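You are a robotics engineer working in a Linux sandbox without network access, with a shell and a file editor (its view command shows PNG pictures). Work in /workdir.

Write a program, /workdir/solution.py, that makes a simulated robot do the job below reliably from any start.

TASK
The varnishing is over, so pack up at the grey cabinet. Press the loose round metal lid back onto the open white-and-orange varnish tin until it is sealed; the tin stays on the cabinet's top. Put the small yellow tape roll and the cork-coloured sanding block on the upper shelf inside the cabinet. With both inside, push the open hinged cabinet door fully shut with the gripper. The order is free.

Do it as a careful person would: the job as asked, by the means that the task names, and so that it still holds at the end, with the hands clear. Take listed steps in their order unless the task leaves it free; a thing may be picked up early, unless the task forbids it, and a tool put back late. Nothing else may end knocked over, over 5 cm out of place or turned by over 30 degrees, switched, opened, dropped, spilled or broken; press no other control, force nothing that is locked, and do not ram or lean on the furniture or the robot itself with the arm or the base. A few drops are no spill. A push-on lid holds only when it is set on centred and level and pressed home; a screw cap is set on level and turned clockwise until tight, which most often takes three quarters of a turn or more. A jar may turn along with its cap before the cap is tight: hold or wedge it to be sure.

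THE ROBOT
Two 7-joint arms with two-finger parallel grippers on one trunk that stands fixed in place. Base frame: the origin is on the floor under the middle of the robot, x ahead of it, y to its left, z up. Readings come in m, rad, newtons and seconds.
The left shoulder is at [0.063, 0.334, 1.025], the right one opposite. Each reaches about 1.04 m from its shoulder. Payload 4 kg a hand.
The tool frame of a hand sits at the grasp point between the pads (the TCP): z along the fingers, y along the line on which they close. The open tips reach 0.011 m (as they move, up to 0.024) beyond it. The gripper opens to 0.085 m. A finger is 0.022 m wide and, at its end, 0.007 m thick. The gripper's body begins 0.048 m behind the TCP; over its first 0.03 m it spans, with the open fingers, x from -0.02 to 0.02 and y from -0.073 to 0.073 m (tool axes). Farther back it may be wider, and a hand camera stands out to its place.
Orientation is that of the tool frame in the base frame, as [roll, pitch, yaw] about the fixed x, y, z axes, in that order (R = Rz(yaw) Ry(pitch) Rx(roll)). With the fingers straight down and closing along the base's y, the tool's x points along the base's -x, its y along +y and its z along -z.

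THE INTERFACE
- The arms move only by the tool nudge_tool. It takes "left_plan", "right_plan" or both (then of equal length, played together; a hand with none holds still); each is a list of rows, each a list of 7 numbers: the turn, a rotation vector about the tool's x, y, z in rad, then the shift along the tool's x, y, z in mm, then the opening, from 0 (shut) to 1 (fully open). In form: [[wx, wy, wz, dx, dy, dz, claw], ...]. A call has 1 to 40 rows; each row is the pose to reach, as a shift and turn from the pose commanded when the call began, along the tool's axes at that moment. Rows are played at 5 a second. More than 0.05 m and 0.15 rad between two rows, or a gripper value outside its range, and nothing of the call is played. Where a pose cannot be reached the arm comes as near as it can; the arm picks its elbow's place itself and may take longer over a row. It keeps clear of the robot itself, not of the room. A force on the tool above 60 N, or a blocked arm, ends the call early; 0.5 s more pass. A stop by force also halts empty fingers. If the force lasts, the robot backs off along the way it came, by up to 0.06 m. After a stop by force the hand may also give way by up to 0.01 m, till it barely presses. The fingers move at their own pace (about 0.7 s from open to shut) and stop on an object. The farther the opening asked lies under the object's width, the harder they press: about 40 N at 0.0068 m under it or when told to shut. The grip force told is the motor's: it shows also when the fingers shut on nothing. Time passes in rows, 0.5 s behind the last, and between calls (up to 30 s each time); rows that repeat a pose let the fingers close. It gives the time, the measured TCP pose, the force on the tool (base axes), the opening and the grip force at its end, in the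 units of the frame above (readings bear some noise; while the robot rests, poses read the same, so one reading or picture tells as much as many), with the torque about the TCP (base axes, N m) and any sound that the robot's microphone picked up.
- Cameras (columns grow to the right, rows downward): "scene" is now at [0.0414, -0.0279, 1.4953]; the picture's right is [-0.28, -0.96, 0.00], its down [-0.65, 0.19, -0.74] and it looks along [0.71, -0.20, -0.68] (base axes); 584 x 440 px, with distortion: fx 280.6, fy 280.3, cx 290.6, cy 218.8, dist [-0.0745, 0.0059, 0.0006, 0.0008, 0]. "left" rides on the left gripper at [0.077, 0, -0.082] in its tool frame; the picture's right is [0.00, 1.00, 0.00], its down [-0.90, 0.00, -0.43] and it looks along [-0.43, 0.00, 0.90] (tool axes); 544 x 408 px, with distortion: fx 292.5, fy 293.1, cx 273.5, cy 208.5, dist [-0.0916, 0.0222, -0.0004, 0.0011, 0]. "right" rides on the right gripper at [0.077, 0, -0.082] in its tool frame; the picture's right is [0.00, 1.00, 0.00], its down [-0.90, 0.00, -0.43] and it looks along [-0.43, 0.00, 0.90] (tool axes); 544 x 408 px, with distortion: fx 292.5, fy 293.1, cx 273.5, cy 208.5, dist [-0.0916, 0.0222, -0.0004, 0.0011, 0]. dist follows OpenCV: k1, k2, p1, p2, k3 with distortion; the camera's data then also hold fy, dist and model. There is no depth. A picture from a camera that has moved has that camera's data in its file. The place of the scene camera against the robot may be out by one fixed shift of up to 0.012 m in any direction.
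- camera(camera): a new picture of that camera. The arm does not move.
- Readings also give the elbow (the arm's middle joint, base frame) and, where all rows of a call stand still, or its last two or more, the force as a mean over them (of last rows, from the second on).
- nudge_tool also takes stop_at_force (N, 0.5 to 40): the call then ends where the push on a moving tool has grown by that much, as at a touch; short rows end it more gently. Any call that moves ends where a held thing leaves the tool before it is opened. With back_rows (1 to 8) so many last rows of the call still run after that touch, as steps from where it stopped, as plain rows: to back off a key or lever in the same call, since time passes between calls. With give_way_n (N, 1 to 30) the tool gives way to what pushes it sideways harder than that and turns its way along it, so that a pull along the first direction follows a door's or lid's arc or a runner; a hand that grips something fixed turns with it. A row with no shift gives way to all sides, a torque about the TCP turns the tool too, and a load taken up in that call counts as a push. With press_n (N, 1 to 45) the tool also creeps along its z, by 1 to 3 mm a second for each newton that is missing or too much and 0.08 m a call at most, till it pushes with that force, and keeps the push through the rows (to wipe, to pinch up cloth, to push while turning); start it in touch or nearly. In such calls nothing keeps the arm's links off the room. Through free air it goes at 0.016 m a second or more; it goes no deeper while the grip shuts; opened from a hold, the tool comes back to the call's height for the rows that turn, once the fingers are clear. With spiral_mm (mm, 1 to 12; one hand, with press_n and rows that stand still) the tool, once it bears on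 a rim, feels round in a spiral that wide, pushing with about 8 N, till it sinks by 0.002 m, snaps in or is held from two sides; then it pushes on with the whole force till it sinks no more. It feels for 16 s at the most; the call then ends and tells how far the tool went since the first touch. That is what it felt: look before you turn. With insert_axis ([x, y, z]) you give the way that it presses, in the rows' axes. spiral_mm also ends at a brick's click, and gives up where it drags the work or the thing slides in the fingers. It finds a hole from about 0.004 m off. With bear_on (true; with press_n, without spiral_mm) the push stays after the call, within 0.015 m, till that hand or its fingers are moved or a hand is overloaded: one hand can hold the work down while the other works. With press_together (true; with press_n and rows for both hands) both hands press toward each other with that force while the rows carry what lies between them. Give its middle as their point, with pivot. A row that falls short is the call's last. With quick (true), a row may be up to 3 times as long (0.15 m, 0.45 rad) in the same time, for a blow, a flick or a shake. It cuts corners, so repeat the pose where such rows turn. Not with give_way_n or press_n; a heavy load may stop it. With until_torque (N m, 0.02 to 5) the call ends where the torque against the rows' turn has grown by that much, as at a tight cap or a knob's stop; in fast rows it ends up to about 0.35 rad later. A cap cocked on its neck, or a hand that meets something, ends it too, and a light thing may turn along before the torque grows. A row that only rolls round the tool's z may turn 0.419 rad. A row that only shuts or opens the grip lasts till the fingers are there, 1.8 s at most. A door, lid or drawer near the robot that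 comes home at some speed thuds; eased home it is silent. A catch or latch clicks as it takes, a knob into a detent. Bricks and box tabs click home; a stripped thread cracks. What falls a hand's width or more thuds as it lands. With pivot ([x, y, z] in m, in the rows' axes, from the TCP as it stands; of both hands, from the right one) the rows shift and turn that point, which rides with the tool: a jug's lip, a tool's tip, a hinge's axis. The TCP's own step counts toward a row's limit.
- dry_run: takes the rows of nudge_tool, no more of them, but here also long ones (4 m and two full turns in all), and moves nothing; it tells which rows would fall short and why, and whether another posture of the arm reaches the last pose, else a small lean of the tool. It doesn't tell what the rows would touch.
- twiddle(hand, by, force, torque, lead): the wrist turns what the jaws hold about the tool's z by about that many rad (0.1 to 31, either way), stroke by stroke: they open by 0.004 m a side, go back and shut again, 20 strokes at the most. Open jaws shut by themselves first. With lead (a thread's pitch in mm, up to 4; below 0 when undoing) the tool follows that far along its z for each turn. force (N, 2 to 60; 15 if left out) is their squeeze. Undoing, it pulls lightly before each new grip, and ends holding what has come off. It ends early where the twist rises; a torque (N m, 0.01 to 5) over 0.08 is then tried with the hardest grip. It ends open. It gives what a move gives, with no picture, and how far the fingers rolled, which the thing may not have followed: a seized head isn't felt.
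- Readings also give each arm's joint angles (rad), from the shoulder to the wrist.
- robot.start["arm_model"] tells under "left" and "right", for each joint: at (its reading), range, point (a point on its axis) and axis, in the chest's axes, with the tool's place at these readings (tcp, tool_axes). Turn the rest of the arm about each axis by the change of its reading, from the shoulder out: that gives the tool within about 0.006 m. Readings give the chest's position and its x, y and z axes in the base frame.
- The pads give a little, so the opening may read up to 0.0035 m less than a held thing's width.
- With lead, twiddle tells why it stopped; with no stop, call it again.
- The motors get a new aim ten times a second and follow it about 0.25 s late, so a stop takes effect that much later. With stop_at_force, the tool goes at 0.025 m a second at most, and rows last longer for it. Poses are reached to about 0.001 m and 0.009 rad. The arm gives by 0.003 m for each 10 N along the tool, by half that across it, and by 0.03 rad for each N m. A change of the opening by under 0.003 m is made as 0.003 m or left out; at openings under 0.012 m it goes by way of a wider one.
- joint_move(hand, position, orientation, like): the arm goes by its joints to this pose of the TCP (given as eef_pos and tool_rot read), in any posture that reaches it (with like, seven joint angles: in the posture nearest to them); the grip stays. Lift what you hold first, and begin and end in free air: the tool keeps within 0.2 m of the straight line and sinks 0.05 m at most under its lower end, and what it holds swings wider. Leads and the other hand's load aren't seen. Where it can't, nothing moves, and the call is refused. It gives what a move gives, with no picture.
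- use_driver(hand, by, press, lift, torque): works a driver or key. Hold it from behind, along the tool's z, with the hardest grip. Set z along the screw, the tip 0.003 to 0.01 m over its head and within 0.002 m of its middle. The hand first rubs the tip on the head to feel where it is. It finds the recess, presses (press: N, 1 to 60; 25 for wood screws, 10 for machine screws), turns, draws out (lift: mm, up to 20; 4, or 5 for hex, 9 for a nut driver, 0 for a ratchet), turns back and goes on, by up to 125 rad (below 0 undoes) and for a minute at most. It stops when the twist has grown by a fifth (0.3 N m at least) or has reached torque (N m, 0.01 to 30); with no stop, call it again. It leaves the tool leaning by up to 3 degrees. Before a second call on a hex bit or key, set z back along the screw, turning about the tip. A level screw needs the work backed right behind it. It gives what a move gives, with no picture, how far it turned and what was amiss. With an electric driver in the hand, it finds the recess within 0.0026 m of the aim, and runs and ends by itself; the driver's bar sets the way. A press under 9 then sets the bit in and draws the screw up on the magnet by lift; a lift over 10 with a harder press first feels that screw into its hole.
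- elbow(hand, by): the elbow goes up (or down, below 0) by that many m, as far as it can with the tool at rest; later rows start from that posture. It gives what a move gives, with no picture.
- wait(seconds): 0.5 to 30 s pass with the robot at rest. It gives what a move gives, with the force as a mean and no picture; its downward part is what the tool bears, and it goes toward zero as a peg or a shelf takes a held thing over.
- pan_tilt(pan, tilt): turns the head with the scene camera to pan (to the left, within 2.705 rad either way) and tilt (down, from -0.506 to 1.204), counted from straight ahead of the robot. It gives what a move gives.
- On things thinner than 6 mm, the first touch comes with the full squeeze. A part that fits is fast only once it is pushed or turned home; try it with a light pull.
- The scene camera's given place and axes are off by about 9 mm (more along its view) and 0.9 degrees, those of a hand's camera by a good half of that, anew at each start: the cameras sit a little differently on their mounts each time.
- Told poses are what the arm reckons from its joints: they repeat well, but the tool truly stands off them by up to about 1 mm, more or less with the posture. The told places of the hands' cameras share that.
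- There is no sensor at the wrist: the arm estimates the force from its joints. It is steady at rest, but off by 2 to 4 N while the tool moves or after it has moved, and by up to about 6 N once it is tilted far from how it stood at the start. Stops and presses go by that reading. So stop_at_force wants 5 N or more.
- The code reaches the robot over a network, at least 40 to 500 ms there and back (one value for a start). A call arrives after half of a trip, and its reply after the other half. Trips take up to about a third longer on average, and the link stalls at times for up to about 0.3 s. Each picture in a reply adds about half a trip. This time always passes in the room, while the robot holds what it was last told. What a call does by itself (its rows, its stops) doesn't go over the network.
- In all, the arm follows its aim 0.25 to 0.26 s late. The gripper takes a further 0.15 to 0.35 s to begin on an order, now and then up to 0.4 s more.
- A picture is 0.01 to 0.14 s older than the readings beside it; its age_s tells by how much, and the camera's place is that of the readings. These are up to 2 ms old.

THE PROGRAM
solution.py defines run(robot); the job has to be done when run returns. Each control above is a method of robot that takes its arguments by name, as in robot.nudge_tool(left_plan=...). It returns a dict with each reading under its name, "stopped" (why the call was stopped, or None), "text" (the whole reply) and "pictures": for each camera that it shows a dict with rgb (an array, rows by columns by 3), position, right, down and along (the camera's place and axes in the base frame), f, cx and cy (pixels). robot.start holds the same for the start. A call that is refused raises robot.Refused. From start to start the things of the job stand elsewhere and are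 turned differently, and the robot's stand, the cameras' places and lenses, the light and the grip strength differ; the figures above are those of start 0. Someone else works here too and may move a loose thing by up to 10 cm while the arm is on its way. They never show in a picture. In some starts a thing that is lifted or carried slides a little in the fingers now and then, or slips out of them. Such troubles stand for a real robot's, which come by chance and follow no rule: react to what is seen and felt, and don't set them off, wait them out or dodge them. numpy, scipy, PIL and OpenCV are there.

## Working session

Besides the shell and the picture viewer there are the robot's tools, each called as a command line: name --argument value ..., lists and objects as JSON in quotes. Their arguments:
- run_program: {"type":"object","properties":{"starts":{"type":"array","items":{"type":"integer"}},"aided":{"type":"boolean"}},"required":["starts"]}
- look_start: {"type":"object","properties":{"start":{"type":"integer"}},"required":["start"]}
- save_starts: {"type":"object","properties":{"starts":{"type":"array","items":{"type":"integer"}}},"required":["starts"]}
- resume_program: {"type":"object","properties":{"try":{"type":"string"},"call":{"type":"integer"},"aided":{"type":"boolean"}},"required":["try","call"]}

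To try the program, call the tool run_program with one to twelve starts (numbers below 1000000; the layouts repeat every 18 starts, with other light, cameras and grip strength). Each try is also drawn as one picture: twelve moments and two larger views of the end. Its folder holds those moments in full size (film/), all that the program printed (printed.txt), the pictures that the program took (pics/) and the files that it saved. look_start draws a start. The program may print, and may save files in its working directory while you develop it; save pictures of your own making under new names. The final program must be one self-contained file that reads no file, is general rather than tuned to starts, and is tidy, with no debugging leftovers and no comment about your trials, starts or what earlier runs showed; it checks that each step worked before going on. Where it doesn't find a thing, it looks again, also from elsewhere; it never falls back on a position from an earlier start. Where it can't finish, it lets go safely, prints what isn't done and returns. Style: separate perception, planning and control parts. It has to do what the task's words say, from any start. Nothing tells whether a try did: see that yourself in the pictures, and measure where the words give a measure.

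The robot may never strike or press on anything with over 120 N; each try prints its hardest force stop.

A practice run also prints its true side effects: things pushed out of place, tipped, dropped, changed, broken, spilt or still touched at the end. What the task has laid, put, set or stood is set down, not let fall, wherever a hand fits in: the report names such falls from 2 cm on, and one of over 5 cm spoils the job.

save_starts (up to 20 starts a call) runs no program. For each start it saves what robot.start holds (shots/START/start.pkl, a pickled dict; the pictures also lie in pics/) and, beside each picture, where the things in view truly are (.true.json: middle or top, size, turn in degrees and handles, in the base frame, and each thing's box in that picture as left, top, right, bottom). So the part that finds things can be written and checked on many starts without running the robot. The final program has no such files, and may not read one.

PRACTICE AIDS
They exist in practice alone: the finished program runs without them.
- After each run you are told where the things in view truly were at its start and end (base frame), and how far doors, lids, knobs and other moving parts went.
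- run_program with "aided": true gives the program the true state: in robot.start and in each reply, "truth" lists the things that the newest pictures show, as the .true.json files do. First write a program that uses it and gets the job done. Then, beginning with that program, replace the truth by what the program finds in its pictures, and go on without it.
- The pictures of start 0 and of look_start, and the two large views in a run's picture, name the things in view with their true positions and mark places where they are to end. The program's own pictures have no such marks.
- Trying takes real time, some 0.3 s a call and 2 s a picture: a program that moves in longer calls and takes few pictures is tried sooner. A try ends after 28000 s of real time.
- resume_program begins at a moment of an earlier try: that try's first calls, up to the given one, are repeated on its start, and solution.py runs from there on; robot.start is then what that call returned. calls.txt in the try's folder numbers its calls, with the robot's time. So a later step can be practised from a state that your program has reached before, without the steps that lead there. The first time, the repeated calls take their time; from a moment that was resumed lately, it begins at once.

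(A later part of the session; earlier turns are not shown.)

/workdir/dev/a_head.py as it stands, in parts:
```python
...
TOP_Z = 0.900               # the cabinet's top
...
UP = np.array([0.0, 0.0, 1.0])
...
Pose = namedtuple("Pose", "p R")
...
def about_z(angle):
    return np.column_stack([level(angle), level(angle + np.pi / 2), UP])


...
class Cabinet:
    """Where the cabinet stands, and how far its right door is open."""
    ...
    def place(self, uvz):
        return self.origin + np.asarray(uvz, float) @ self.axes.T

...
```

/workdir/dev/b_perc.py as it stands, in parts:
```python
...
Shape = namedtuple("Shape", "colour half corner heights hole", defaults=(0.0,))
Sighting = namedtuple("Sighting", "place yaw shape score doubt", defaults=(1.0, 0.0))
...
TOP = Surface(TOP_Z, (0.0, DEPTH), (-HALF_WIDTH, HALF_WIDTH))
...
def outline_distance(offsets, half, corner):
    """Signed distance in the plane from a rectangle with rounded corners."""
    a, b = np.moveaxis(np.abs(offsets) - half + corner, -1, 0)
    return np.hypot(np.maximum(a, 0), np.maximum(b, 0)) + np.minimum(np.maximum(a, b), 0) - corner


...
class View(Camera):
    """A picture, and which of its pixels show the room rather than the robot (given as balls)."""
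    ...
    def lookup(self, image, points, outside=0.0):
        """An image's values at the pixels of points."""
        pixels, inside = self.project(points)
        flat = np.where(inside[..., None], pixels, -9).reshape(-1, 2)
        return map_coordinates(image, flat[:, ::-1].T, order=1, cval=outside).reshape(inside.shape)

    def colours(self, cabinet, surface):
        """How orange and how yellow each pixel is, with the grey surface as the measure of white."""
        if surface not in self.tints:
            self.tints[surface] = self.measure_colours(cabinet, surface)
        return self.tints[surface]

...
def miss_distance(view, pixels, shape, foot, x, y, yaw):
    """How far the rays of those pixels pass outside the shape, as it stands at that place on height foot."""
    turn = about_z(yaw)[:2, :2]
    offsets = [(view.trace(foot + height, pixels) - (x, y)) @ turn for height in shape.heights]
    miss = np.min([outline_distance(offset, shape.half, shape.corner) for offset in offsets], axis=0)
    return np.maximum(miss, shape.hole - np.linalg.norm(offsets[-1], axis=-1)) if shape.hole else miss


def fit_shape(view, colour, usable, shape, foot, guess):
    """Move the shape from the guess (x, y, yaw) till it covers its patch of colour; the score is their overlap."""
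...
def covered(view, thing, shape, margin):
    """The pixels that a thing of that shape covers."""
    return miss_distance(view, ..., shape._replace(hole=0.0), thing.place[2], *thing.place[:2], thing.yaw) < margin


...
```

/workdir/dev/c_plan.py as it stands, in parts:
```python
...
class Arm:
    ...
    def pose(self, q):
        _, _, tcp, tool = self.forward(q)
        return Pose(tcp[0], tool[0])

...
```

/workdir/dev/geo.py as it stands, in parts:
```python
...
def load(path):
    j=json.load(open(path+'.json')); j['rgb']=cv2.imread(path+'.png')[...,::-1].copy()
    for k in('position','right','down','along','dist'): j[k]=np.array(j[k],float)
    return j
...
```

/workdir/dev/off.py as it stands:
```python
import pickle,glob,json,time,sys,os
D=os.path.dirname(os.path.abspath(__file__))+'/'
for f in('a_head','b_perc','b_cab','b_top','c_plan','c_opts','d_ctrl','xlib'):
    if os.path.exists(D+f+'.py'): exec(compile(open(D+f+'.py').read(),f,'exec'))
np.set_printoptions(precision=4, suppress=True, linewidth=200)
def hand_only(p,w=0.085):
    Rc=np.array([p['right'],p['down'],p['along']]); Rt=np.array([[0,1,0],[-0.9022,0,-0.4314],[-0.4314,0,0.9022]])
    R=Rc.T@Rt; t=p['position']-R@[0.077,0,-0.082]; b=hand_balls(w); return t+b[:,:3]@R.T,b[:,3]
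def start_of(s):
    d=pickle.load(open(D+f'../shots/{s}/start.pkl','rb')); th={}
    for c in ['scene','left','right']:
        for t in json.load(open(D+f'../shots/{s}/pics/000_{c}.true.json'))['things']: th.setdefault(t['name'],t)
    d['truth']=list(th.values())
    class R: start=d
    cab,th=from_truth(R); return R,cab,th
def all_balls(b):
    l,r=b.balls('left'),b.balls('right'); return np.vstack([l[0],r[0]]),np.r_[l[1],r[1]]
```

```bash
cd /workdir/dev && grep -n -B22 -A6 'Traceback' ../runs/021_start52/log.txt | head -50 | cut -c1-250; echo; grep -n -B18 -A3 'Slipped' ../runs/021_start47/log.txt | grep -v '^[0-9]*-  [ F]*[a-zF^~]' | head -50 | cut -c1-250
```

```text
60-   . l 124.5 set_down<put_on_top<fetch [0.5707 0.106  0.9894] err [ 0.2 -0.3  0.4] 0.002 F [0.8, 1.0, -1.8] w 0.0852 0.0 
61-plan 264 235 0.57 None [ 1.4234  0.2205  0.8112  1.9071  0.4015  0.6556 -1.0128] route 1
62-   . l 127.0 swing<reach<face<find [0.4932 0.102  1.0332] err [-0.  -0.1 -0.5] 0.005 F [1.0, 0.0, -0.7] w 0.0852 0.1 
63-study tape (array([0.5735, 0.1102, 0.9   ]), np.float64(0.91), np.float64(0.002)) tin(0.755 -0.033 71 s0.83 d15) lid(0.460 0.188 -180 s0.97 d2) block(0.378 0.411 149 s0.96 d6) tape(0.573 0.110 147 s0.91 d2)
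64-plan 264 337 1.1 None [ 1.9749 -0.7428  1.5101  2.1033  0.6491  0.4465  0.2017] route 1
65-   . l 132.6 swing<reach<face<find [0.5133 0.1881 1.0175] err [ 0.3 -0.5 -0.5] 0.003 F [1.1, 0.9, 0.9] w 0.0852 0.0 
66-study tape (array([0.5743, 0.1101, 0.9   ]), np.float64(0.92), np.float64(0.0021)) tin(0.755 -0.033 71 s0.83 d15) lid(0.460 0.188 -180 s0.97 d2) block(0.378 0.411 149 s0.96 d6) tape(0.574 0.110 122 s0.92 d2)
67-leeway 0.0
68-grasp tape left [30. 40. 50. 60.] True
69-plan 144 285 0.58 (np.float64(-1.0471975511965976), np.float64(0.8726646259971648)) [ 2.389  -0.8071  1.7541  1.8443  0.6637  0.5668  0.2696] route 1
70-   . l 136.5 swing<reach<pick<fetch [0.5709 0.1159 0.9885] err [ 0.  -0.2 -0.7] 0.002 F [-0.4, -0.3, 0.3] w 0.0852 0.1 
71-study tape (array([0.5742, 0.1109, 0.9   ]), np.float64(0.91), np.float64(0.0015)) tin(0.755 -0.033 71 s0.83 d15) lid(0.460 0.188 -180 s0.97 d2) block(0.378 0.411 149 s0.96 d6) tape(0.574 0.111 172 s0.91 d1)
72-   . l 138.4 go<pick<fetch [0.5709 0.1171 0.9889] err [ 0.2  0.2 -0.3] 0.004 F [-0.6, 0.1, -0.2] w 0.0852 0.2 
73-   . l 142.4 feel<pick<fetch [0.5709 0.1172 0.9242] err [0.2 0.3 0. ] 0.002 F [0.3, -0.1, -0.1] w 0.0852 0.0 
74-   . l 144.7 grip<pick<fetch<run [0.5711 0.1173 0.9242] err [0.4 0.4 0. ] 0.004 F [0.3, 0.6, 0.4] w 0.0612 43.8 
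75-held tape gripped [array([-2.4, -0.6, 16.5])]
76-   . l 146.4 rise<fetch<run [0.5712 0.117  1.0095] err [0.5 0.1 0.3] 0.004 F [0.5, -0.3, -1.2] w 0.0612 44.0 
77-held tape lifted [array([-2.8, -0.6, 16.6])]
78-plan 126 80 1.34 (array([0.722, 0.003, 0.482]), np.float64(0.525982429870907)) [ 1.4098  1.6647  0.9582  0.9936  2.7111 -0.7895  1.5894] route 2
79-REFUSED [ 1.5856 -0.0576  0.6281  1.9541  1.8645  0.5433  0.9804]
80-   . l 154.0 swing<reach<put_on_shelf<fet [0.5779 0.1241 1.2316] err [ 0.7 -0.2  0.5] 0.005 F [0.3, -1.4, -1.6] w 0.0605 0.1 
81-   . l 154.7 swing<reach<put_on_shelf<fet [0.5779 0.1242 1.2315] err [154.6 320.  126. ] 2.533 F [0.2, -1.4, -1.6] w 0.0221 1.4 heard: thud | stopped (left hand): the held thing left the tool; the commanded pose is now the measured one
82:TROUBLE Traceback (most recent call last):
83-  File "solution.py", line 1920, in pursue
84-    return task.run()
85-           ~~~~~~~~^^
86-  File "solution.py", line 1752, in run
87-    self.fetch()
88-    ~~~~~~~~~~^^
--
124-   . l 186.3 swing<reach<face<search [0.6133 0.1414 1.1129] err [ 0.4  0.4 -0.1] 0.006 F [-0.4, 0.1, -2.1] w 0.0852 0.0 
125-study tape None tin(0.754 -0.035 76 s1.00 d5) lid(0.460 0.188 -180 s0.97 d2) block(0.378 0.410 147 s0.98 d3)
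126-plan 257 312 0.81 None [ 1.1501  0.5336  1.0124  1.3197  0.011   1.0977 -0.878 ] route 1
127-   . l 190.9 swing<reach<face<search [0.6172 0.1688 1.1012] err [-0.3 -0.   0.3] 0.005 F [0.1, 1.5, -1.8] w 0.0852 0.1 
128-   . l 192.0 swing<reach<face<search [0.6136 0.1664 1.1135] err [-0.  -0.   0.5] 0.003 F [0.6, 0.6, -2.4] w 0.0852 0.1 
129-study tape None tin(0.754 -0.035 76 s1.00 d5) lid(0.460 0.188 -180 s0.97 d2) block(0.378 0.410 147 s0.98 d3)
130-plan 264 246 1.24 None [ 1.2673 -1.0335  1.1624  1.8841  0.5823  1.0258  0.4902] route 1
131-   . l 198.4 swing<reach<face<search [0.4494 0.4911 1.0979] err [-0.3  0.4 -0. ] 0.004 F [-0.8, 0.8, 0.3] w 0.0852 0.0 
132-   . l 199.5 swing<reach<face<search [0.4458 0.4914 1.0835] err [ 0.2 -0.6 -0.3] 0.004 F [1.4, 0.0, -0.5] w 0.0852 0.0 
133-study tape None tin(0.754 -0.035 76 s1.00 d5) lid(0.460 0.188 -180 s0.97 d2) block(0.378 0.410 147 s0.98 d3)
134-shelf tape None
135-plan 109 133 3.58 None [ 0.82    1.4758 -0.5451  1.6042 -1.3115 -1.4597  0.2422] route 1
136-   . l 205.2 swing<reach<face<seen_on_she [ 0.5606 -0.0386  1.3182] err [ 0.3 -0.6 -0.5] 0.003 F [1.0, 0.4, -0.2] w 0.0852 0.1 
137-   . l 208.8 swing<reach<face<seen_on_she [ 0.5857 -0.1908  0.875 ] err [ 0.1  0.7 -1. ] 0.004 F [0.9, -0.4, 0.6] w 0.0852 0.0 
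138-   . l 211.2 swing<reach<face<seen_on_she [ 0.4732 -0.0061  0.625 ] err [-0.6  0.5 -0.4] 0.003 F [0.5, -1.0, -1.5] w 0.0852 0.1 
139-shelf tape None
140-plan 123 156 0.99 None [ 0.8133  1.4728 -0.5412  1.6418 -1.2847 -1.4596  0.222 ] route 1
141-   . l 212.6 swing<reach<face<seen_on_she [ 0.4721 -0.0014  0.6257] err [0.  0.6 0.3] 0.001 F [2.0, 0.2, -2.0] w 0.0852 0.0 
142-shelf tape None
143-plan 105 55 2.95 None [ 0.8235  1.4815 -0.5538  1.5658 -1.334  -1.4656  0.264 ] route 1

163-    (self.put_on_shelf if direct else self.put_on_top)(shape, pitch)
177:    raise Slipped("it slipped out of the fingers")
178:<run_path>.Slipped: it slipped out of the fingers
179-
180-DUMP 3 
181-===== the block on the upper shelf right 1
```

```bash
cd /workdir/dev && sed -n 140,158p ../runs/021_start47/log.txt | cut -c1-260; echo; grep -n -A12 'held block gripped' ../runs/021_start38/log.txt | grep -v '^[0-9]*-  [ F]*[a-zF^~]' | cut -c1-220 | head -40;  for s in 43 50 48 42; do echo "## $s"; grep -A12 'held block lifted' ../runs/021_start$s/log.txt | cut -c1-200 | sed '/outside/q'; done
```

```text
study None None tin(0.818 -0.021 127 s0.89 d2) lid(0.588 0.204 90 s0.94 d2) block(0.412 0.371 154 s0.97 d2)
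study None None tin(0.818 -0.021 127 s0.89 d2) lid(0.588 0.204 90 s0.94 d2) block(0.412 0.371 154 s0.97 d2)
plan 8 19 2.68 (np.float64(2.6839373138552145), np.float64(1.0471975511965976)) [ 0.415   0.5592  0.5814  1.5004 -0.0019  1.5995 -2.5237] route 1
   . l 231.6 swing<reach<pick<fetch [0.4149 0.37   0.989 ] err [ 0.   0.  -0.4] 0.003 F [-0.6, 1.8, -0.6] w 0.0852 0.1 
study block (array([0.4128, 0.3721, 0.9   ]), np.float64(0.97), np.float64(0.0013)) tin(0.818 -0.021 127 s0.89 d2) lid(0.588 0.204 90 s0.94 d2) block(0.413 0.372 154 s0.97 d1)
   . l 234.3 go<pick<fetch [0.416  0.3707 0.9895] err [ 0.4 -0.   0.1] 0.002 F [-0.7, 0.3, -0.8] w 0.0852 0.0 
   . l 238.0 feel<pick<fetch [0.4157 0.3713 0.9247] err [0.1 0.6 0.3] 0.001 F [-1.7, 0.6, 0.1] w 0.0852 0.0 
   . l 240.5 grip<pick<fetch<run [0.4156 0.3712 0.9249] err [-0.   0.5  0.5] 0.002 F [-1.5, 0.8, 0.4] w 0.0621 21.6 
held block gripped [array([-1.4,  0. , 10.6])]
   . l 242.7 rise<fetch<run [0.4157 0.3704 1.0098] err [ 0.1 -0.3  0.4] 0.002 F [-1.8, 0.6, -0.5] w 0.0621 21.7 
held block lifted [array([-2.2,  0.2, 10.1])]
plan 126 3 2.78 (array([0.7497, 0.1161, 0.482 ]), np.float64(0.7832731980959697)) [-1.965  -1.8552 -1.5613  0.8677 -1.2994  1.1745 -1.2173] route None
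plan 126 3 2.83 (array([0.7497, 0.1161, 0.482 ]), np.float64(0.7832731980959697)) [-2.0054 -1.6982 -1.9777  0.8703 -0.8489  0.9787 -1.3241] route None
plan 126 3 3.51 (array([0.7497, 0.1161, 0.482 ]), np.float64(0.7832731980959697)) [ 1.1357  1.6132  0.9263  0.9148  2.5769 -0.8873  1.6881] route 3
   . l 267.9 swing<reach<put_on_shelf<fet [0.5312 0.3318 1.0259] err [-80.1 210.4 -35.3] 1.444 F [-2.2, -1.8, 1.3] w 0.0423 2.1 stopped (left hand): the held thing left the tool; the commanded pose is now the measured one
TROUBLE Traceback (most recent call last):
  File "solution.py", line 1920, in pursue
    return task.run()
           ~~~~~~~~^^

90:held block gripped [array([-1.3, -0.4, 10.6])]
91-   . l 187.5 rise<fetch<run [0.3951 0.3422 1.0099] err [ 0.  -0.3  0.5] 0.004 F [-1.1, 1.8, -0.7] w 0.0621 43.8 
92-held block lifted [array([-1.8, -0.3, 10.4])]
93-plan 126 2 2.59 (array([0.6371, 0.0861, 0.482 ]), np.float64(0.7847904265165033)) [-1.7092 -1.7428 -1.8549  1.1187  2.069  -1.0381  1.8452] route None
94-plan 126 2 2.94 (array([0.6088, 0.1144, 0.482 ]), np.float64(0.7847904265165033)) [-1.7608 -1.5192 -2.2996  1.3069 -0.5851  0.7068 -1.4785] route None
95-TROUBLE Traceback (most recent call last):
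--
234:held block gripped [array([-1.9, -0.3, 10.8])]
235-   . l 383.9 rise<fetch<run [0.4454 0.2787 1.0092] err [-0.5  0.6 -0.2] 0.005 F [-1.3, 1.7, -2.0] w 0.0621 44.0 
236-held block lifted [array([-1.9,  0.2, 10.7])]
237-plan 126 2 3.07 (array([0.6371, 0.0861, 0.482 ]), np.float64(0.7847904265165033)) [-1.7092 -1.7428 -1.8549  1.1187  2.069  -1.0381  1.8452] route None
238-plan 126 2 3.25 (array([0.6088, 0.1144, 0.482 ]), np.float64(0.7847904265165033)) [-1.7608 -1.5192 -2.2996  1.3069 -0.5851  0.7068 -1.4785] route None
239-TROUBLE Traceback (most recent call last):
--
285:held block gripped [array([-1.9, -0.2,  9.7])]
286-   . l 452.4 rise<fetch<run [0.4457 0.2778 1.0096] err [-0.8 -0.2  0.2] 0.005 F [-0.7, 1.8, -0.6] w 0.0621 44.0 
287-held block lifted [array([-1. , -0.1, 10.5])]
288-plan 126 2 3.01 (array([0.6371, 0.0861, 0.482 ]), np.float64(0.7847904265165033)) [-1.7092 -1.7428 -1.8549  1.1187  2.069  -1.0381  1.8452] route None
289-plan 126 2 3.3 (array([0.6088, 0.1144, 0.482 ]), np.float64(0.7847904265165033)) [-1.7608 -1.5192 -2.2996  1.3069 -0.5851  0.7068 -1.4785] route None
290-TROUBLE Traceback (most recent call last):
## 43
held block lifted [array([-8.4, -0.7, 13.6])]
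plan 126 31 1.45 (array([0.6102, 0.1183, 0.482 ]), np.float64(1.047328119995731)) [ 0.6057  1.6941  0.5236  1.9226  0.5531 -1.7088 -0.24  ] route 3
   . r 212.3 swing<reach<put_on_shelf<fet [0.2663 0.1684 1.0043] err [-0.   0.4 -0.2] 0.002 F [1.7, -0.1, -0.7] w 0.0619 24.0 
REFUSED [ 0.5286  1.1021  0.2833  2.3739  0.9638 -1.2915 -0.143 ]
REFUSED [ 0.5688  0.6985 -0.2163  2.2105  1.0719 -0.5168 -0.8735]
   . r 215.3 swing<reach<put_on_shelf<fet [0.284  0.1485 0.9005] err [-0.4  0.3  0. ] 0.004 F [2.7, -0.5, -2.1] w 0.0619 24.5 
   . r 220.3 swing<reach<put_on_shelf<fet [ 0.369  -0.007   0.7317] err [ 0.4 -0.5 -0.1] 0.003 F [2.3, -1.4, -0.7] w 0.0619 24.8 
   . r 222.9 swing<reach<put_on_shelf<fet [ 0.506  -0.0613  0.5713] err [-0.5  0.  -0.4] 0.005 F [1.2, -3.1, -3.8] w 0.0619 24.6 
held block outside [array([-20.8,  -1.3,  26.4])]
## 50
held block lifted [array([ 1.2, -0.2, 20.9])]
plan 126 3 2.39 (array([ 0.7914, -0.0158,  0.482 ]), np.float64(0.2596168875175956)) [ 1.4153  1.5576  0.5673  1.3029 -2.4171 -0.4662  0.8171] route 3
   . l 397.9 swing<reach<put_on_shelf<fet [0.3838 0.1515 1.1732] err [ 0.4 -0.1 -0.5] 0.003 F [-1.6, 1.2, -1.5] w 0.062 23.9 
   . l 401.9 swing<reach<put_on_shelf<fet [ 0.5403 -0.0816  1.1098] err [-0.3  0.4 -0.1] 0.002 F [-0.7, 1.8, -0.8] w 0.062 23.8 
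   . l 402.9 swing<reach<put_on_shelf<fet [ 0.5562 -0.0806  1.0911] err [ 0.3  0.3 -0.1] 0.004 F [-0.7, 2.0, -1.8] w 0.062 24.0 
REFUSED [ 1.3803  1.407   0.5828  1.3511 -2.2286 -0.346   0.8507]
   . l 405.6 swing<reach<put_on_shelf<fet [ 0.6052 -0.2081  0.923 ] err [ 0.3 -0.2  0.3] 0.005 F [1.6, 2.2, -1.3] w 0.062 24.3 
REFUSED [ 1.4153  1.5576  0.5673  1.3029 -2.4171 -0.4662  0.8171]
   . l 407.6 swing<reach<put_on_shelf<fet [ 0.5911 -0.193   0.7484] err [0.3 0.2 0.3] 0.004 F [1.1, 2.3, -2.6] w 0.062 23.9 
   . l 409.7 swing<reach<put_on_shelf<fet [ 0.5298 -0.0848  0.5694] err [-0.2  0.5 -0.8] 0.003 F [2.0, 1.9, -0.7] w 0.062 23.3 
held block outside [array([-9.6,  0.5, 29.7])]
## 48
held block lifted [array([-2.5, -0.5, 10. ])]
plan 126 38 0.87 (array([0.7222, 0.0741, 0.482 ]), np.float64(0.5237135433427318)) [ 0.4133  1.364  -0.1987  1.9177 -0.1406 -0.8416  0.272 ] route 3
   . r 181.0 swing<reach<put_on_shelf<fet [0.2913 0.1893 0.9609] err [ 0.5 -0.5  0.2] 0.003 F [1.0, -0.8, -0.5] w 0.0621 36.7 
   . r 184.7 swing<reach<put_on_shelf<fet [0.3793 0.0372 0.6549] err [-0.2  0.2 -0.4] 0.004 F [1.8, -1.9, 0.1] w 0.0621 36.2 
   . r 186.9 swing<reach<put_on_shelf<fet [ 0.5435 -0.0289  0.5704] err [-0.4 -0.  -0.8] 0.004 F [0.2, -1.3, -1.4] w 0.0621 36.8 
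held block outside [array([-2.6, -0.7, 10.1])]
## 42
held block lifted [array([-2.5, -0.7, 10.3])]
plan 126 15 1.64 (array([ 0.7631, -0.1396,  0.482 ]), np.float64(-0.262488162878538)) [-1.949  -1.4576 -2.5401  1.5511  0.1099 -0.2818 -1.101 ] route 3
   . l 167.3 swing<reach<put_on_shelf<fet [0.5615 0.1565 1.0063] err [ 0.2 -0.3 -0.3] 0.005 F [0.3, 1.7, 0.4] w 0.062 43.8 
   . l 172.4 swing<reach<put_on_shelf<fet [0.4719 0.02   0.7634] err [ 0.2  0.1 -0.4] 0.004 F [-1.3, 1.8, -0.8] w 0.062 43.6 
   . l 174.6 swing<reach<put_on_shelf<fet [ 0.5637 -0.0865  0.571 ] err [-0.5 -0.3 -0.2] 0.002 F [-3.3, 1.2, 0.4] w 0.062 43.1 
held block outside [array([-3.7, -0.9, 12.6])]
```

View /workdir/runs/021_start47/film.png

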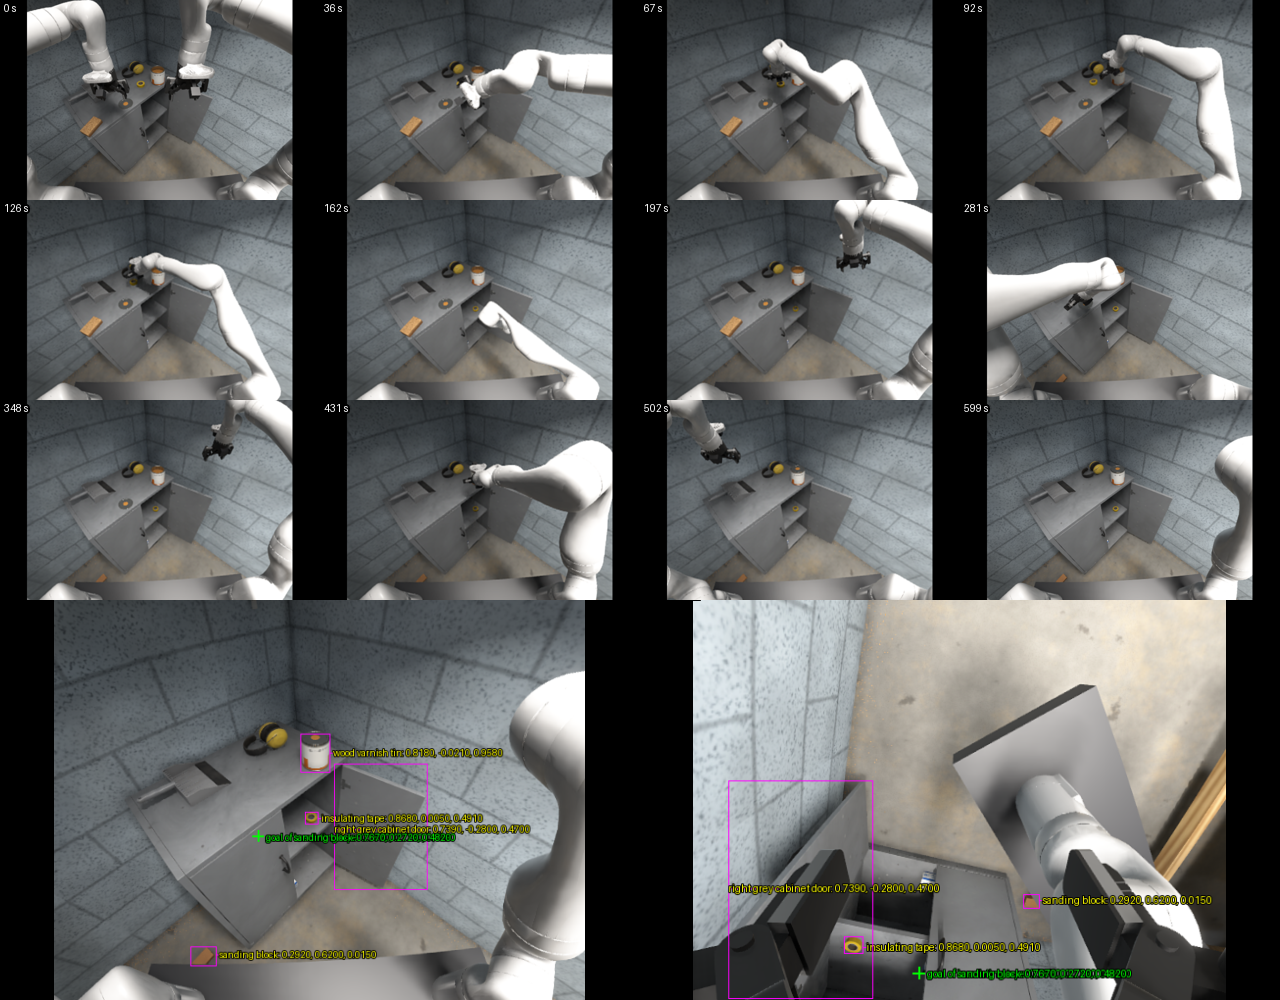

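```bash
cd /workdir/dev && cat > t26.py <<'E'
from off import *
ims=[]
for f in sorted(glob.glob('../runs/021_start*/snaps.pkl')):
    S=pickle.load(open(f,'rb'))
    for s in S:
        n,when=s['name'].split()
        if n=='lid': continue
        cab=Cabinet(*s['cab']); v=View(s['picture'],s['error'],s['balls']); sh=Shape(*s['thing'][2]); pose=Pose(*s['pose'])
        col=v.colours(cab,TOP)[sh.colour]
        rel=pose.R.T@(np.array(s['truth'][0]['centre'])-pose.p)*1000
        if when=='gripped':
            th=Sighting(s['thing'][0],s['thing'][1],sh)
            pred=(miss_distance(v,...,sh,TOP_Z,*th.place[:2],th.yaw)<0)&v.free
            near=covered(v,th,sh,0.012)&v.free
            ref=(col>0.5)&near; rel0=rel
            g=fit_shape(v,col,v.free,sh,TOP_Z,(*th.place[:2],th.yaw))
            print(f[12:19],n,'area',ref.sum(),'iou %.2f'%((pred&ref).sum()/(pred|ref).sum()),'fit',((g.place-th.place)*1000).round(1),round(g.score,2),'true',((np.array(s['truth'][0]['centre'])-th.place)*1000).round(1)[:2])
        else:
            now=(col>0.5)&near
            print('        ',when,'kept %.3f'%(now[ref].mean()),'iou %.3f'%((now&ref).sum()/(now|ref).sum()),'slid %.1f'%np.linalg.norm(rel-rel0))
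        if f[17:19] in('50','43','48','53') :ims.append(cv2.resize(np.ascontiguousarray(s['picture']['rgb'][...,::-1]),None,fx=.5,fy=.5))
while len(ims)%6: ims.append(ims[0]*0)
cv2.imwrite('/tmp/m.png',np.vstack([np.hstack(ims[k:k+6]) for k in range(0,len(ims),6)]))
E
python t26.py
```

```text
start38 tape area 8565 iou 0.88 fit [ 0.8 -0.3  0. ] 0.9 true [1.2 1.5]
         lifted kept 0.961 iou 0.956 slid 0.5
         outside kept 0.927 iou 0.923 slid 0.2
start38 block area 42102 iou 0.92 fit [-0.9 -0.1  0. ] 0.93 true [ 0.6 -0.4]
         lifted kept 0.830 iou 0.825 slid 0.5
start38 block area 43305 iou 0.95 fit [-0.3  0.6  0. ] 0.95 true [0.8 0. ]
         lifted kept 0.918 iou 0.918 slid 0.4
start38 block area 43758 iou 0.96 fit [-0.1  0.5  0. ] 0.97 true [0.1 0.2]
         lifted kept 0.919 iou 0.919 slid 1.2
start42 tape area 8976 iou 0.84 fit [0.6 1.2 0. ] 0.87 true [-0.3  0.7]
         lifted kept 0.967 iou 0.957 slid 0.8
         outside kept 0.944 iou 0.921 slid 1.2
start42 block area 36699 iou 0.98 fit [-1.4  0.   0. ] 0.99 true [0.4 0.4]
         lifted kept 0.999 iou 0.997 slid 0.5
         outside kept 0.995 iou 0.991 slid 2.6
start43 tape area 11053 iou 0.89 fit [-0.3  0.6  0. ] 0.91 true [ 0.3 -0.4]
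         lifted kept 0.972 iou 0.956 slid 0.5
         outside kept 0.899 iou 0.852 slid 1.2
start43 block area 33179 iou 0.97 fit [0.6 2.  0. ] 0.99 true [1.3 2.4]
         lifted kept 0.999 iou 0.999 slid 0.9
         outside kept 0.902 iou 0.902 slid 18.6
start47 tape area 11306 iou 0.86 fit [0.4 0.8 0. ] 0.88 true [0.7 1. ]
         lifted kept 0.970 iou 0.962 slid 0.9
         outside kept 0.869 iou 0.802 slid 4.3
start47 block area 46557 iou 0.97 fit [1.6 1.4 0. ] 0.99 true [-0.8  0.9]
         lifted kept 0.997 iou 0.992 slid 0.9
start48 tape area 9434 iou 0.89 fit [-0.1  0.9  0. ] 0.94 true [0.2 0.5]
         lifted kept 0.971 iou 0.966 slid 0.8
         outside kept 0.927 iou 0.923 slid 1.1
start48 block area 39472 iou 0.96 fit [ 1.3 -0.9  0. ] 0.98 true [-0.4  0.2]
         lifted kept 0.989 iou 0.987 slid 0.4
         outside kept 0.997 iou 0.987 slid 0.5
start49 tape area 8878 iou 0.83 fit [ 1.2 -1.   0. ] 0.9 true [0.8 0.4]
         lifted kept 0.968 iou 0.964 slid 0.9
         outside kept 0.948 iou 0.937 slid 0.9
start49 block area 36769 iou 0.99 fit [0.2 0.7 0. ] 0.99 true [-2.  -0.5]
         lifted kept 0.997 iou 0.993 slid 0.4
         outside kept 0.998 iou 0.993 slid 0.8
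start50 tape area 10386 iou 0.86 fit [ 0.  -0.2  0. ] 0.86 true [ 1.9 -0.5]
         lifted kept 0.981 iou 0.971 slid 1.1
         outside kept 0.969 iou 0.953 slid 1.6
start50 block area 33343 iou 0.77 fit [-2.3  1.1  0. ] 0.79 true [-10.6  -6.4]
         lifted kept 0.853 iou 0.767 slid 4.3
         outside kept 0.857 iou 0.740 slid 18.2
start51 tape area 11814 iou 0.86 fit [-0.5  1.3  0. ] 0.88 true [1.4 0.3]
         lifted kept 0.975 iou 0.970 slid 0.9
         outside kept 0.828 iou 0.763 slid 2.1
start51 block area 44395 iou 0.96 fit [-1.6  0.9  0. ] 0.99 true [0.5 0. ]
         lifted kept 0.993 iou 0.992 slid 1.2
start51 block area 37890 iou 0.99 fit [-1.3  0.9  0. ] 0.98 true [2.9 1.7]
         lifted kept 1.000 iou 1.000 slid 1.3
         outside kept 0.992 iou 0.985 slid 0.7
start52 tape area 9649 iou 0.88 fit [-0.1 -0.5  0. ] 0.9 true [ 2.2 -0.4]
         lifted kept 0.971 iou 0.947 slid 0.8
start52 tape area 10073 iou 0.90 fit [0.  0.4 0. ] 0.9 true [ 1.8 -0.9]
         lifted kept 0.972 iou 0.965 slid 0.4
start52 block area 42413 iou 0.97 fit [-0.9  0.9  0. ] 0.98 true [ 1.1 -0.3]
         lifted kept 0.998 iou 0.994 slid 0.5
         outside kept 0.975 iou 0.964 slid 1.4
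start53 tape area 9955 iou 0.86 fit [0.4 0.2 0. ] 0.86 true [-0.5  1.4]
         lifted kept 0.968 iou 0.966 slid 0.3
         outside kept 0.765 iou 0.702 slid 3.7
start53 block area 38623 iou 0.91 fit [-1.2 -1.   0. ] 0.92 true [ 0.6 -0.9]
         lifted kept 0.980 iou 0.913 slid 3.0
start53 block area 38443 iou 0.98 fit [-1.  -0.9  0. ] 0.99 true [-0.1  1.1]
         lifted kept 0.994 iou 0.994 slid 0.4
         outside kept 0.876 iou 0.864 slid 2.7
```

View /tmp/m.png

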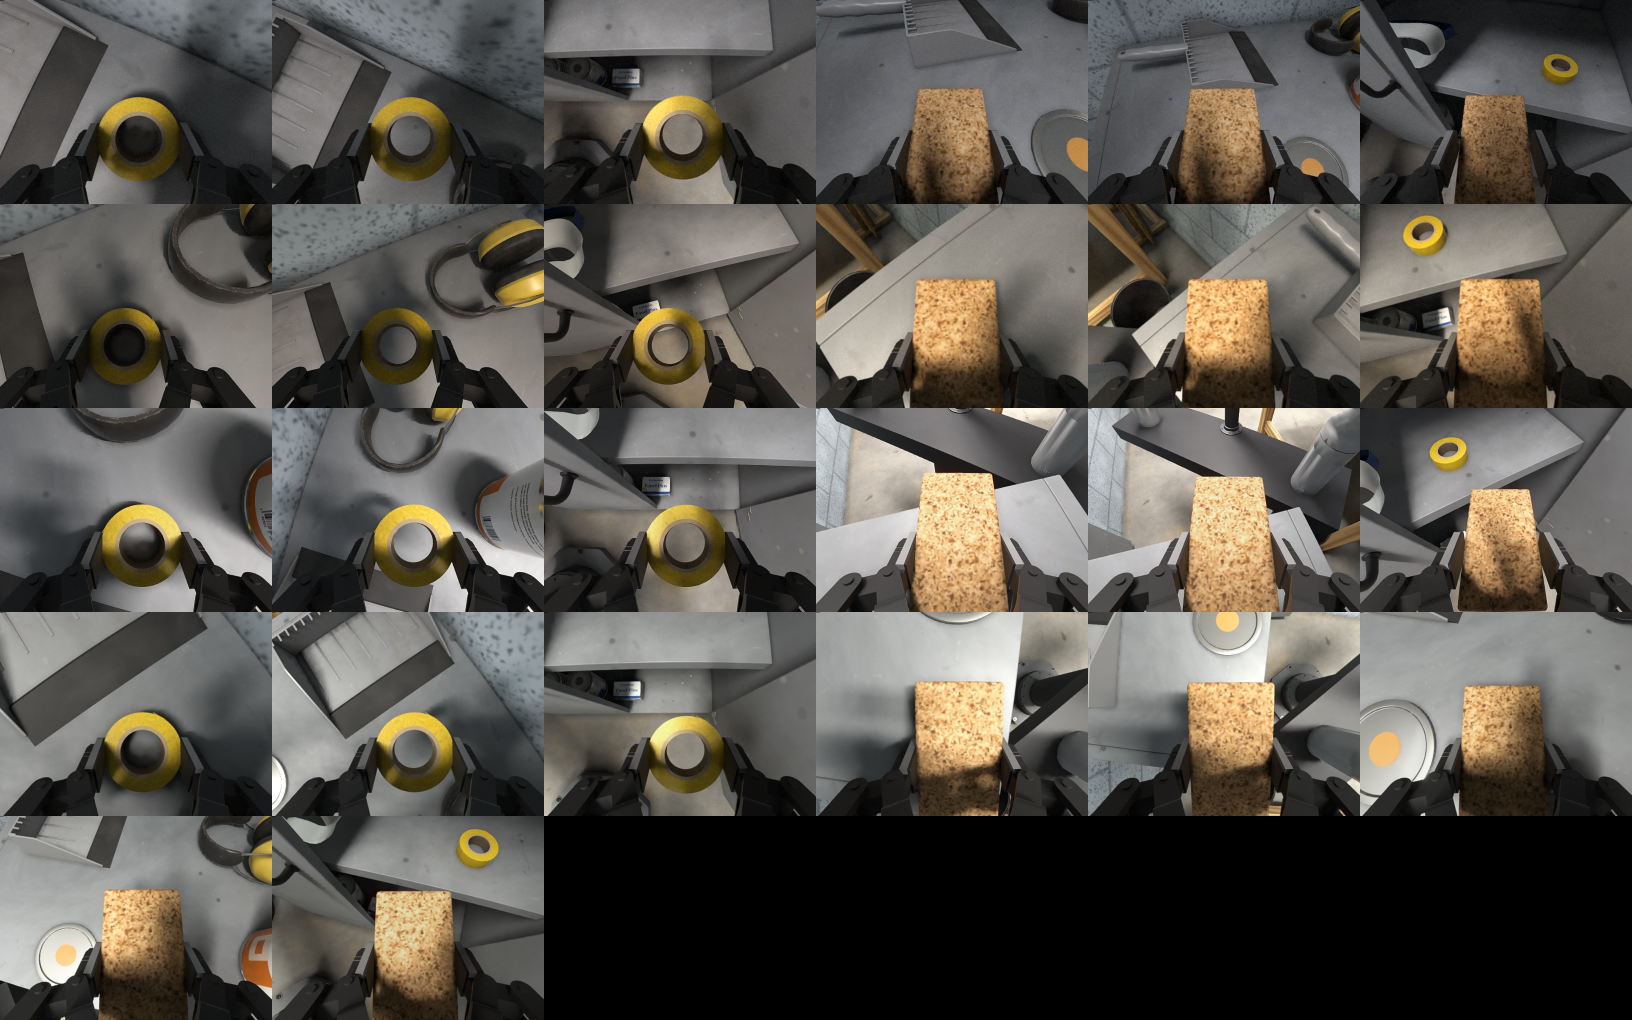

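```bash
cd /workdir/dev && cat > t27.py <<'E'
from off import *
def warmth(v):
    s=cv2.GaussianBlur(v.rgb,(0,0),1.2); return (s[...,0]-s[...,2])/(s.sum(axis=2)+15)
for f in sorted(glob.glob('../runs/021_start*/snaps.pkl')):
    S=pickle.load(open(f,'rb'))
    for s in S:
        n,when=s['name'].split()
        if n=='lid': continue
        v=View(s['picture'],s['error'],s['balls']); sh=Shape(*s['thing'][2]); pose=Pose(*s['pose'])
        rel=pose.R.T@(np.array(s['truth'][0]['centre'])-pose.p)*1000
        if when=='gripped':
            th=Sighting(s['thing'][0],s['thing'][1],sh); rel0=rel; v0=v; p0=pose
            g=np.mgrid[-1:1:61j,-1:1:61j,0:1].reshape(3,-1).T*np.r_[sh.half+0.006,0]
            g=g[outline_distance(g[:,:2],sh.half,sh.corner)<0.006]
            pts=th.place+UP*sh.heights[-1]+g@about_z(th.yaw).T
            pts=pts[v.lookup(v.free.astype('f4'),pts)>0.9]; a=v.lookup(warmth(v),pts)
        else:
            ds=np.arange(0,0.031,0.002); w=warmth(v)
            c=[np.corrcoef(a,v.lookup(w,(pts-UP*d-p0.p)@p0.R@pose.R.T+pose.p))[0,1] for d in ds]
            print(f[12:19],n,when,'best %.0f c %.2f c0 %.2f'%(ds[np.argmax(c)]*1000,max(c),c[0]),'slid %.1f'%np.linalg.norm(rel-rel0))
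E
python t27.py
cat > t28.py <<'E'
from off import *
import matplotlib; matplotlib.use('Agg'); import matplotlib.pyplot as plt
fig,ax=plt.subplots(1,2,figsize=(16,7))
for f in sorted(glob.glob('../runs/021_start*/snaps.pkl')):
    for s in pickle.load(open(f,'rb')):
        n,when=s['name'].split()
        if n=='lid' or when!='gripped': continue
        v=View(s['picture'],s['error'],s['balls']); sh=Shape(*s['thing'][2]); c=s['truth'][0]['centre']
        m=(miss_distance(v,...,sh,TOP_Z,*c[:2],s['thing'][1])<-0.004)&v.free
        sm=cv2.GaussianBlur(v.rgb,(0,0),0.8); bg=(miss_distance(v,...,sh._replace(hole=0),TOP_Z,*c[:2],s['thing'][1])>0.004)&covered(v,Sighting(np.r_[c[:2],0.9],s['thing'][1],sh),sh,0.03)&v.free
        t=np.median(sm[bg]/sm[bg].mean(1,keepdims=True),0); r,g,b=(sm[m]/t)[::40].T; R=sm[m][::40,0]
        col='r' if n=='block' else 'g'
        ax[0].plot((r-b)/(r+g+b+15),(g-b)/np.maximum(r-b,1),col+'.',ms=2); ax[1].plot(R,(g-b)/np.maximum(r-b,1),col+'.',ms=2)
for a in ax: a.set_ylim(0,1.3); a.grid()
plt.savefig('/tmp/m.png')
E
python t28.py
```

```text
start38 tape lifted best 0 c 0.98 c0 0.98 slid 0.5
start38 tape outside best 0 c 0.97 c0 0.97 slid 0.2
start38 block lifted best 0 c 0.98 c0 0.98 slid 0.5
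start38 block lifted best 0 c 0.98 c0 0.98 slid 0.4
start38 block lifted best 0 c 0.99 c0 0.99 slid 1.2
start42 tape lifted best 0 c 0.99 c0 0.99 slid 0.8
start42 tape outside best 0 c 0.97 c0 0.97 slid 1.2
start42 block lifted best 0 c 0.99 c0 0.99 slid 0.5
start42 block outside best 2 c 0.96 c0 0.96 slid 2.6
start43 tape lifted best 0 c 0.99 c0 0.99 slid 0.5
start43 tape outside best 2 c 0.93 c0 0.92 slid 1.2
start43 block lifted best 0 c 0.99 c0 0.99 slid 0.9
start43 block outside best 10 c 0.88 c0 0.72 slid 18.6
start47 tape lifted best 0 c 0.99 c0 0.99 slid 0.9
start47 tape outside best 0 c 0.86 c0 0.86 slid 4.3
start47 block lifted best 0 c 0.97 c0 0.97 slid 0.9
start48 tape lifted best 0 c 0.97 c0 0.97 slid 0.8
start48 tape outside best 0 c 0.97 c0 0.97 slid 1.1
start48 block lifted best 0 c 0.99 c0 0.99 slid 0.4
start48 block outside best 2 c 0.90 c0 0.86 slid 0.5
start49 tape lifted best 2 c 0.99 c0 0.99 slid 0.9
start49 tape outside best 0 c 0.96 c0 0.96 slid 0.9
start49 block lifted best 0 c 0.98 c0 0.98 slid 0.4
start49 block outside best 4 c 0.85 c0 0.80 slid 0.8
start50 tape lifted best 0 c 0.98 c0 0.98 slid 1.1
start50 tape outside best 0 c 0.89 c0 0.89 slid 1.6
start50 block lifted best 4 c 0.95 c0 0.81 slid 4.3
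start50 block outside best 20 c 0.73 c0 0.60 slid 18.2
start51 tape lifted best 0 c 0.98 c0 0.98 slid 0.9
start51 tape outside best 0 c 0.92 c0 0.92 slid 2.1
start51 block lifted best 2 c 0.97 c0 0.96 slid 1.2
start51 block lifted best 0 c 0.99 c0 0.99 slid 1.3
start51 block outside best 0 c 0.97 c0 0.97 slid 0.7
start52 tape lifted best 0 c 0.99 c0 0.99 slid 0.8
start52 tape lifted best 0 c 0.98 c0 0.98 slid 0.4
start52 block lifted best 2 c 0.97 c0 0.94 slid 0.5
start52 block outside best 0 c 0.94 c0 0.94 slid 1.4
start53 tape lifted best 0 c 0.98 c0 0.98 slid 0.3
start53 tape outside best 0 c 0.78 c0 0.78 slid 3.7
start53 block lifted best 4 c 0.95 c0 0.90 slid 3.0
start53 block lifted best 0 c 1.00 c0 1.00 slid 0.4
start53 block outside best 2 c 0.87 c0 0.87 slid 2.7Traceback (most recent call last):
  File "/workdir/dev/t28.py", line 2, in <module>
    import matplotlib; matplotlib.use('Agg'); import matplotlib.pyplot as plt
    ^^^^^^^^^^^^^^^^^
ModuleNotFoundError: No module named 'matplotlib'
```

```bash
cd /workdir/dev && cat > t28.py <<'E'
from off import *
im=np.full((700,1400,3),255,'u1')
for f in sorted(glob.glob('../runs/021_start*/snaps.pkl')):
    for s in pickle.load(open(f,'rb')):
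        n,when=s['name'].split()
        if n=='lid' or when!='gripped': continue
        v=View(s['picture'],s['error'],s['balls']); sh=Shape(*s['thing'][2]); c=s['truth'][0]['centre']
        m=(miss_distance(v,...,sh,TOP_Z,*c[:2],s['thing'][1])<-0.004)&v.free
        sm=cv2.GaussianBlur(v.rgb,(0,0),0.8); bg=(miss_distance(v,...,sh._replace(hole=0),TOP_Z,*c[:2],s['thing'][1])>0.004)&covered(v,Sighting(np.r_[c[:2],0.9],s['thing'][1],sh),sh,0.03)&v.free
        t=np.median(sm[bg]/sm[bg].mean(1,keepdims=True),0); r,g,b=(sm[m]/t)[::10].T; R=sm[m][::10,0]
        col=(0,0,255) if n=='block' else (0,160,0); W=(r-b)/(r+g+b+15); H=(g-b)/np.maximum(r-b,1)
        for x,y in ((W*1200,H),(700+R*2.7,H)): im[np.clip(700-y*600,0,699).astype(int),np.clip(x,0,1399).astype(int)]=col
        print(f[12:19],n,'warm',np.percentile(W,[5,50,95]).round(2),'hue',np.percentile(H,[5,50,95]).round(2),'R',np.percentile(R,[5,50,95]).round())
for y in np.arange(0,1.2,.1): cv2.line(im,(0,int(700-y*600)),(1400,int(700-y*600)),(200,200,200))
for x in np.arange(0,.6,.1): cv2.line(im,(int(x*1200),0),(int(x*1200),700),(200,200,200))
cv2.imwrite('/tmp/m.png',im)
E
python t28.py
```

```text
start38 tape warm [0.29 0.34 0.37] hue [0.76 0.78 0.8 ] R [ 54.  70. 245.]
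start38 block warm [0.14 0.19 0.24] hue [0.49 0.53 0.66] R [ 50. 238. 255.]
start38 block warm [0.14 0.19 0.24] hue [0.49 0.53 0.64] R [ 47. 231. 255.]
start38 block warm [0.14 0.19 0.24] hue [0.49 0.53 0.63] R [ 45. 230. 255.]
start42 tape warm [0.28 0.34 0.38] hue [0.73 0.77 0.79] R [ 68. 141. 220.]
start42 block warm [0.18 0.21 0.25] hue [0.48 0.52 0.54] R [ 31.  91. 216.]
start43 tape warm [0.27 0.35 0.37] hue [0.75 0.78 0.82] R [ 58.  85. 211.]
start43 block warm [0.18 0.21 0.26] hue [0.47 0.52 0.56] R [ 34. 137. 189.]
start47 tape warm [0.33 0.37 0.4 ] hue [0.76 0.78 0.79] R [ 44.  60. 161.]
start47 block warm [0.16 0.19 0.23] hue [0.5  0.54 0.56] R [ 43. 174. 212.]
start48 tape warm [0.33 0.36 0.39] hue [0.75 0.8  0.82] R [ 44.  66. 160.]
start48 block warm [0.16 0.2  0.25] hue [0.5  0.54 0.61] R [ 35. 183. 242.]
start49 tape warm [0.32 0.34 0.38] hue [0.76 0.79 0.81] R [ 45.  63. 143.]
start49 block warm [0.16 0.2  0.24] hue [0.48 0.53 0.58] R [ 78. 208. 244.]
start50 tape warm [0.22 0.33 0.36] hue [0.74 0.8  0.84] R [ 61. 196. 244.]
start50 block warm [0.1  0.17 0.23] hue [0.5  0.57 0.76] R [170. 238. 252.]
start51 tape warm [0.33 0.36 0.4 ] hue [0.75 0.79 0.81] R [ 38.  60. 167.]
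start51 block warm [0.17 0.21 0.25] hue [0.49 0.53 0.58] R [ 40.  65. 223.]
start51 block warm [0.18 0.22 0.26] hue [0.49 0.52 0.57] R [ 30. 127. 220.]
start52 tape warm [0.26 0.31 0.37] hue [0.73 0.76 0.81] R [ 54. 148. 206.]
start52 tape warm [0.17 0.27 0.34] hue [0.74 0.78 1.  ] R [138. 251. 255.]
start52 block warm [0.16 0.21 0.25] hue [0.49 0.53 0.59] R [ 45. 217. 254.]
start53 tape warm [0.28 0.35 0.38] hue [0.75 0.78 0.81] R [ 54. 179. 224.]
start53 block warm [0.12 0.19 0.24] hue [0.5  0.54 0.68] R [ 54. 220. 254.]
start53 block warm [0.17 0.21 0.25] hue [0.49 0.53 0.58] R [ 32. 103. 238.]
```

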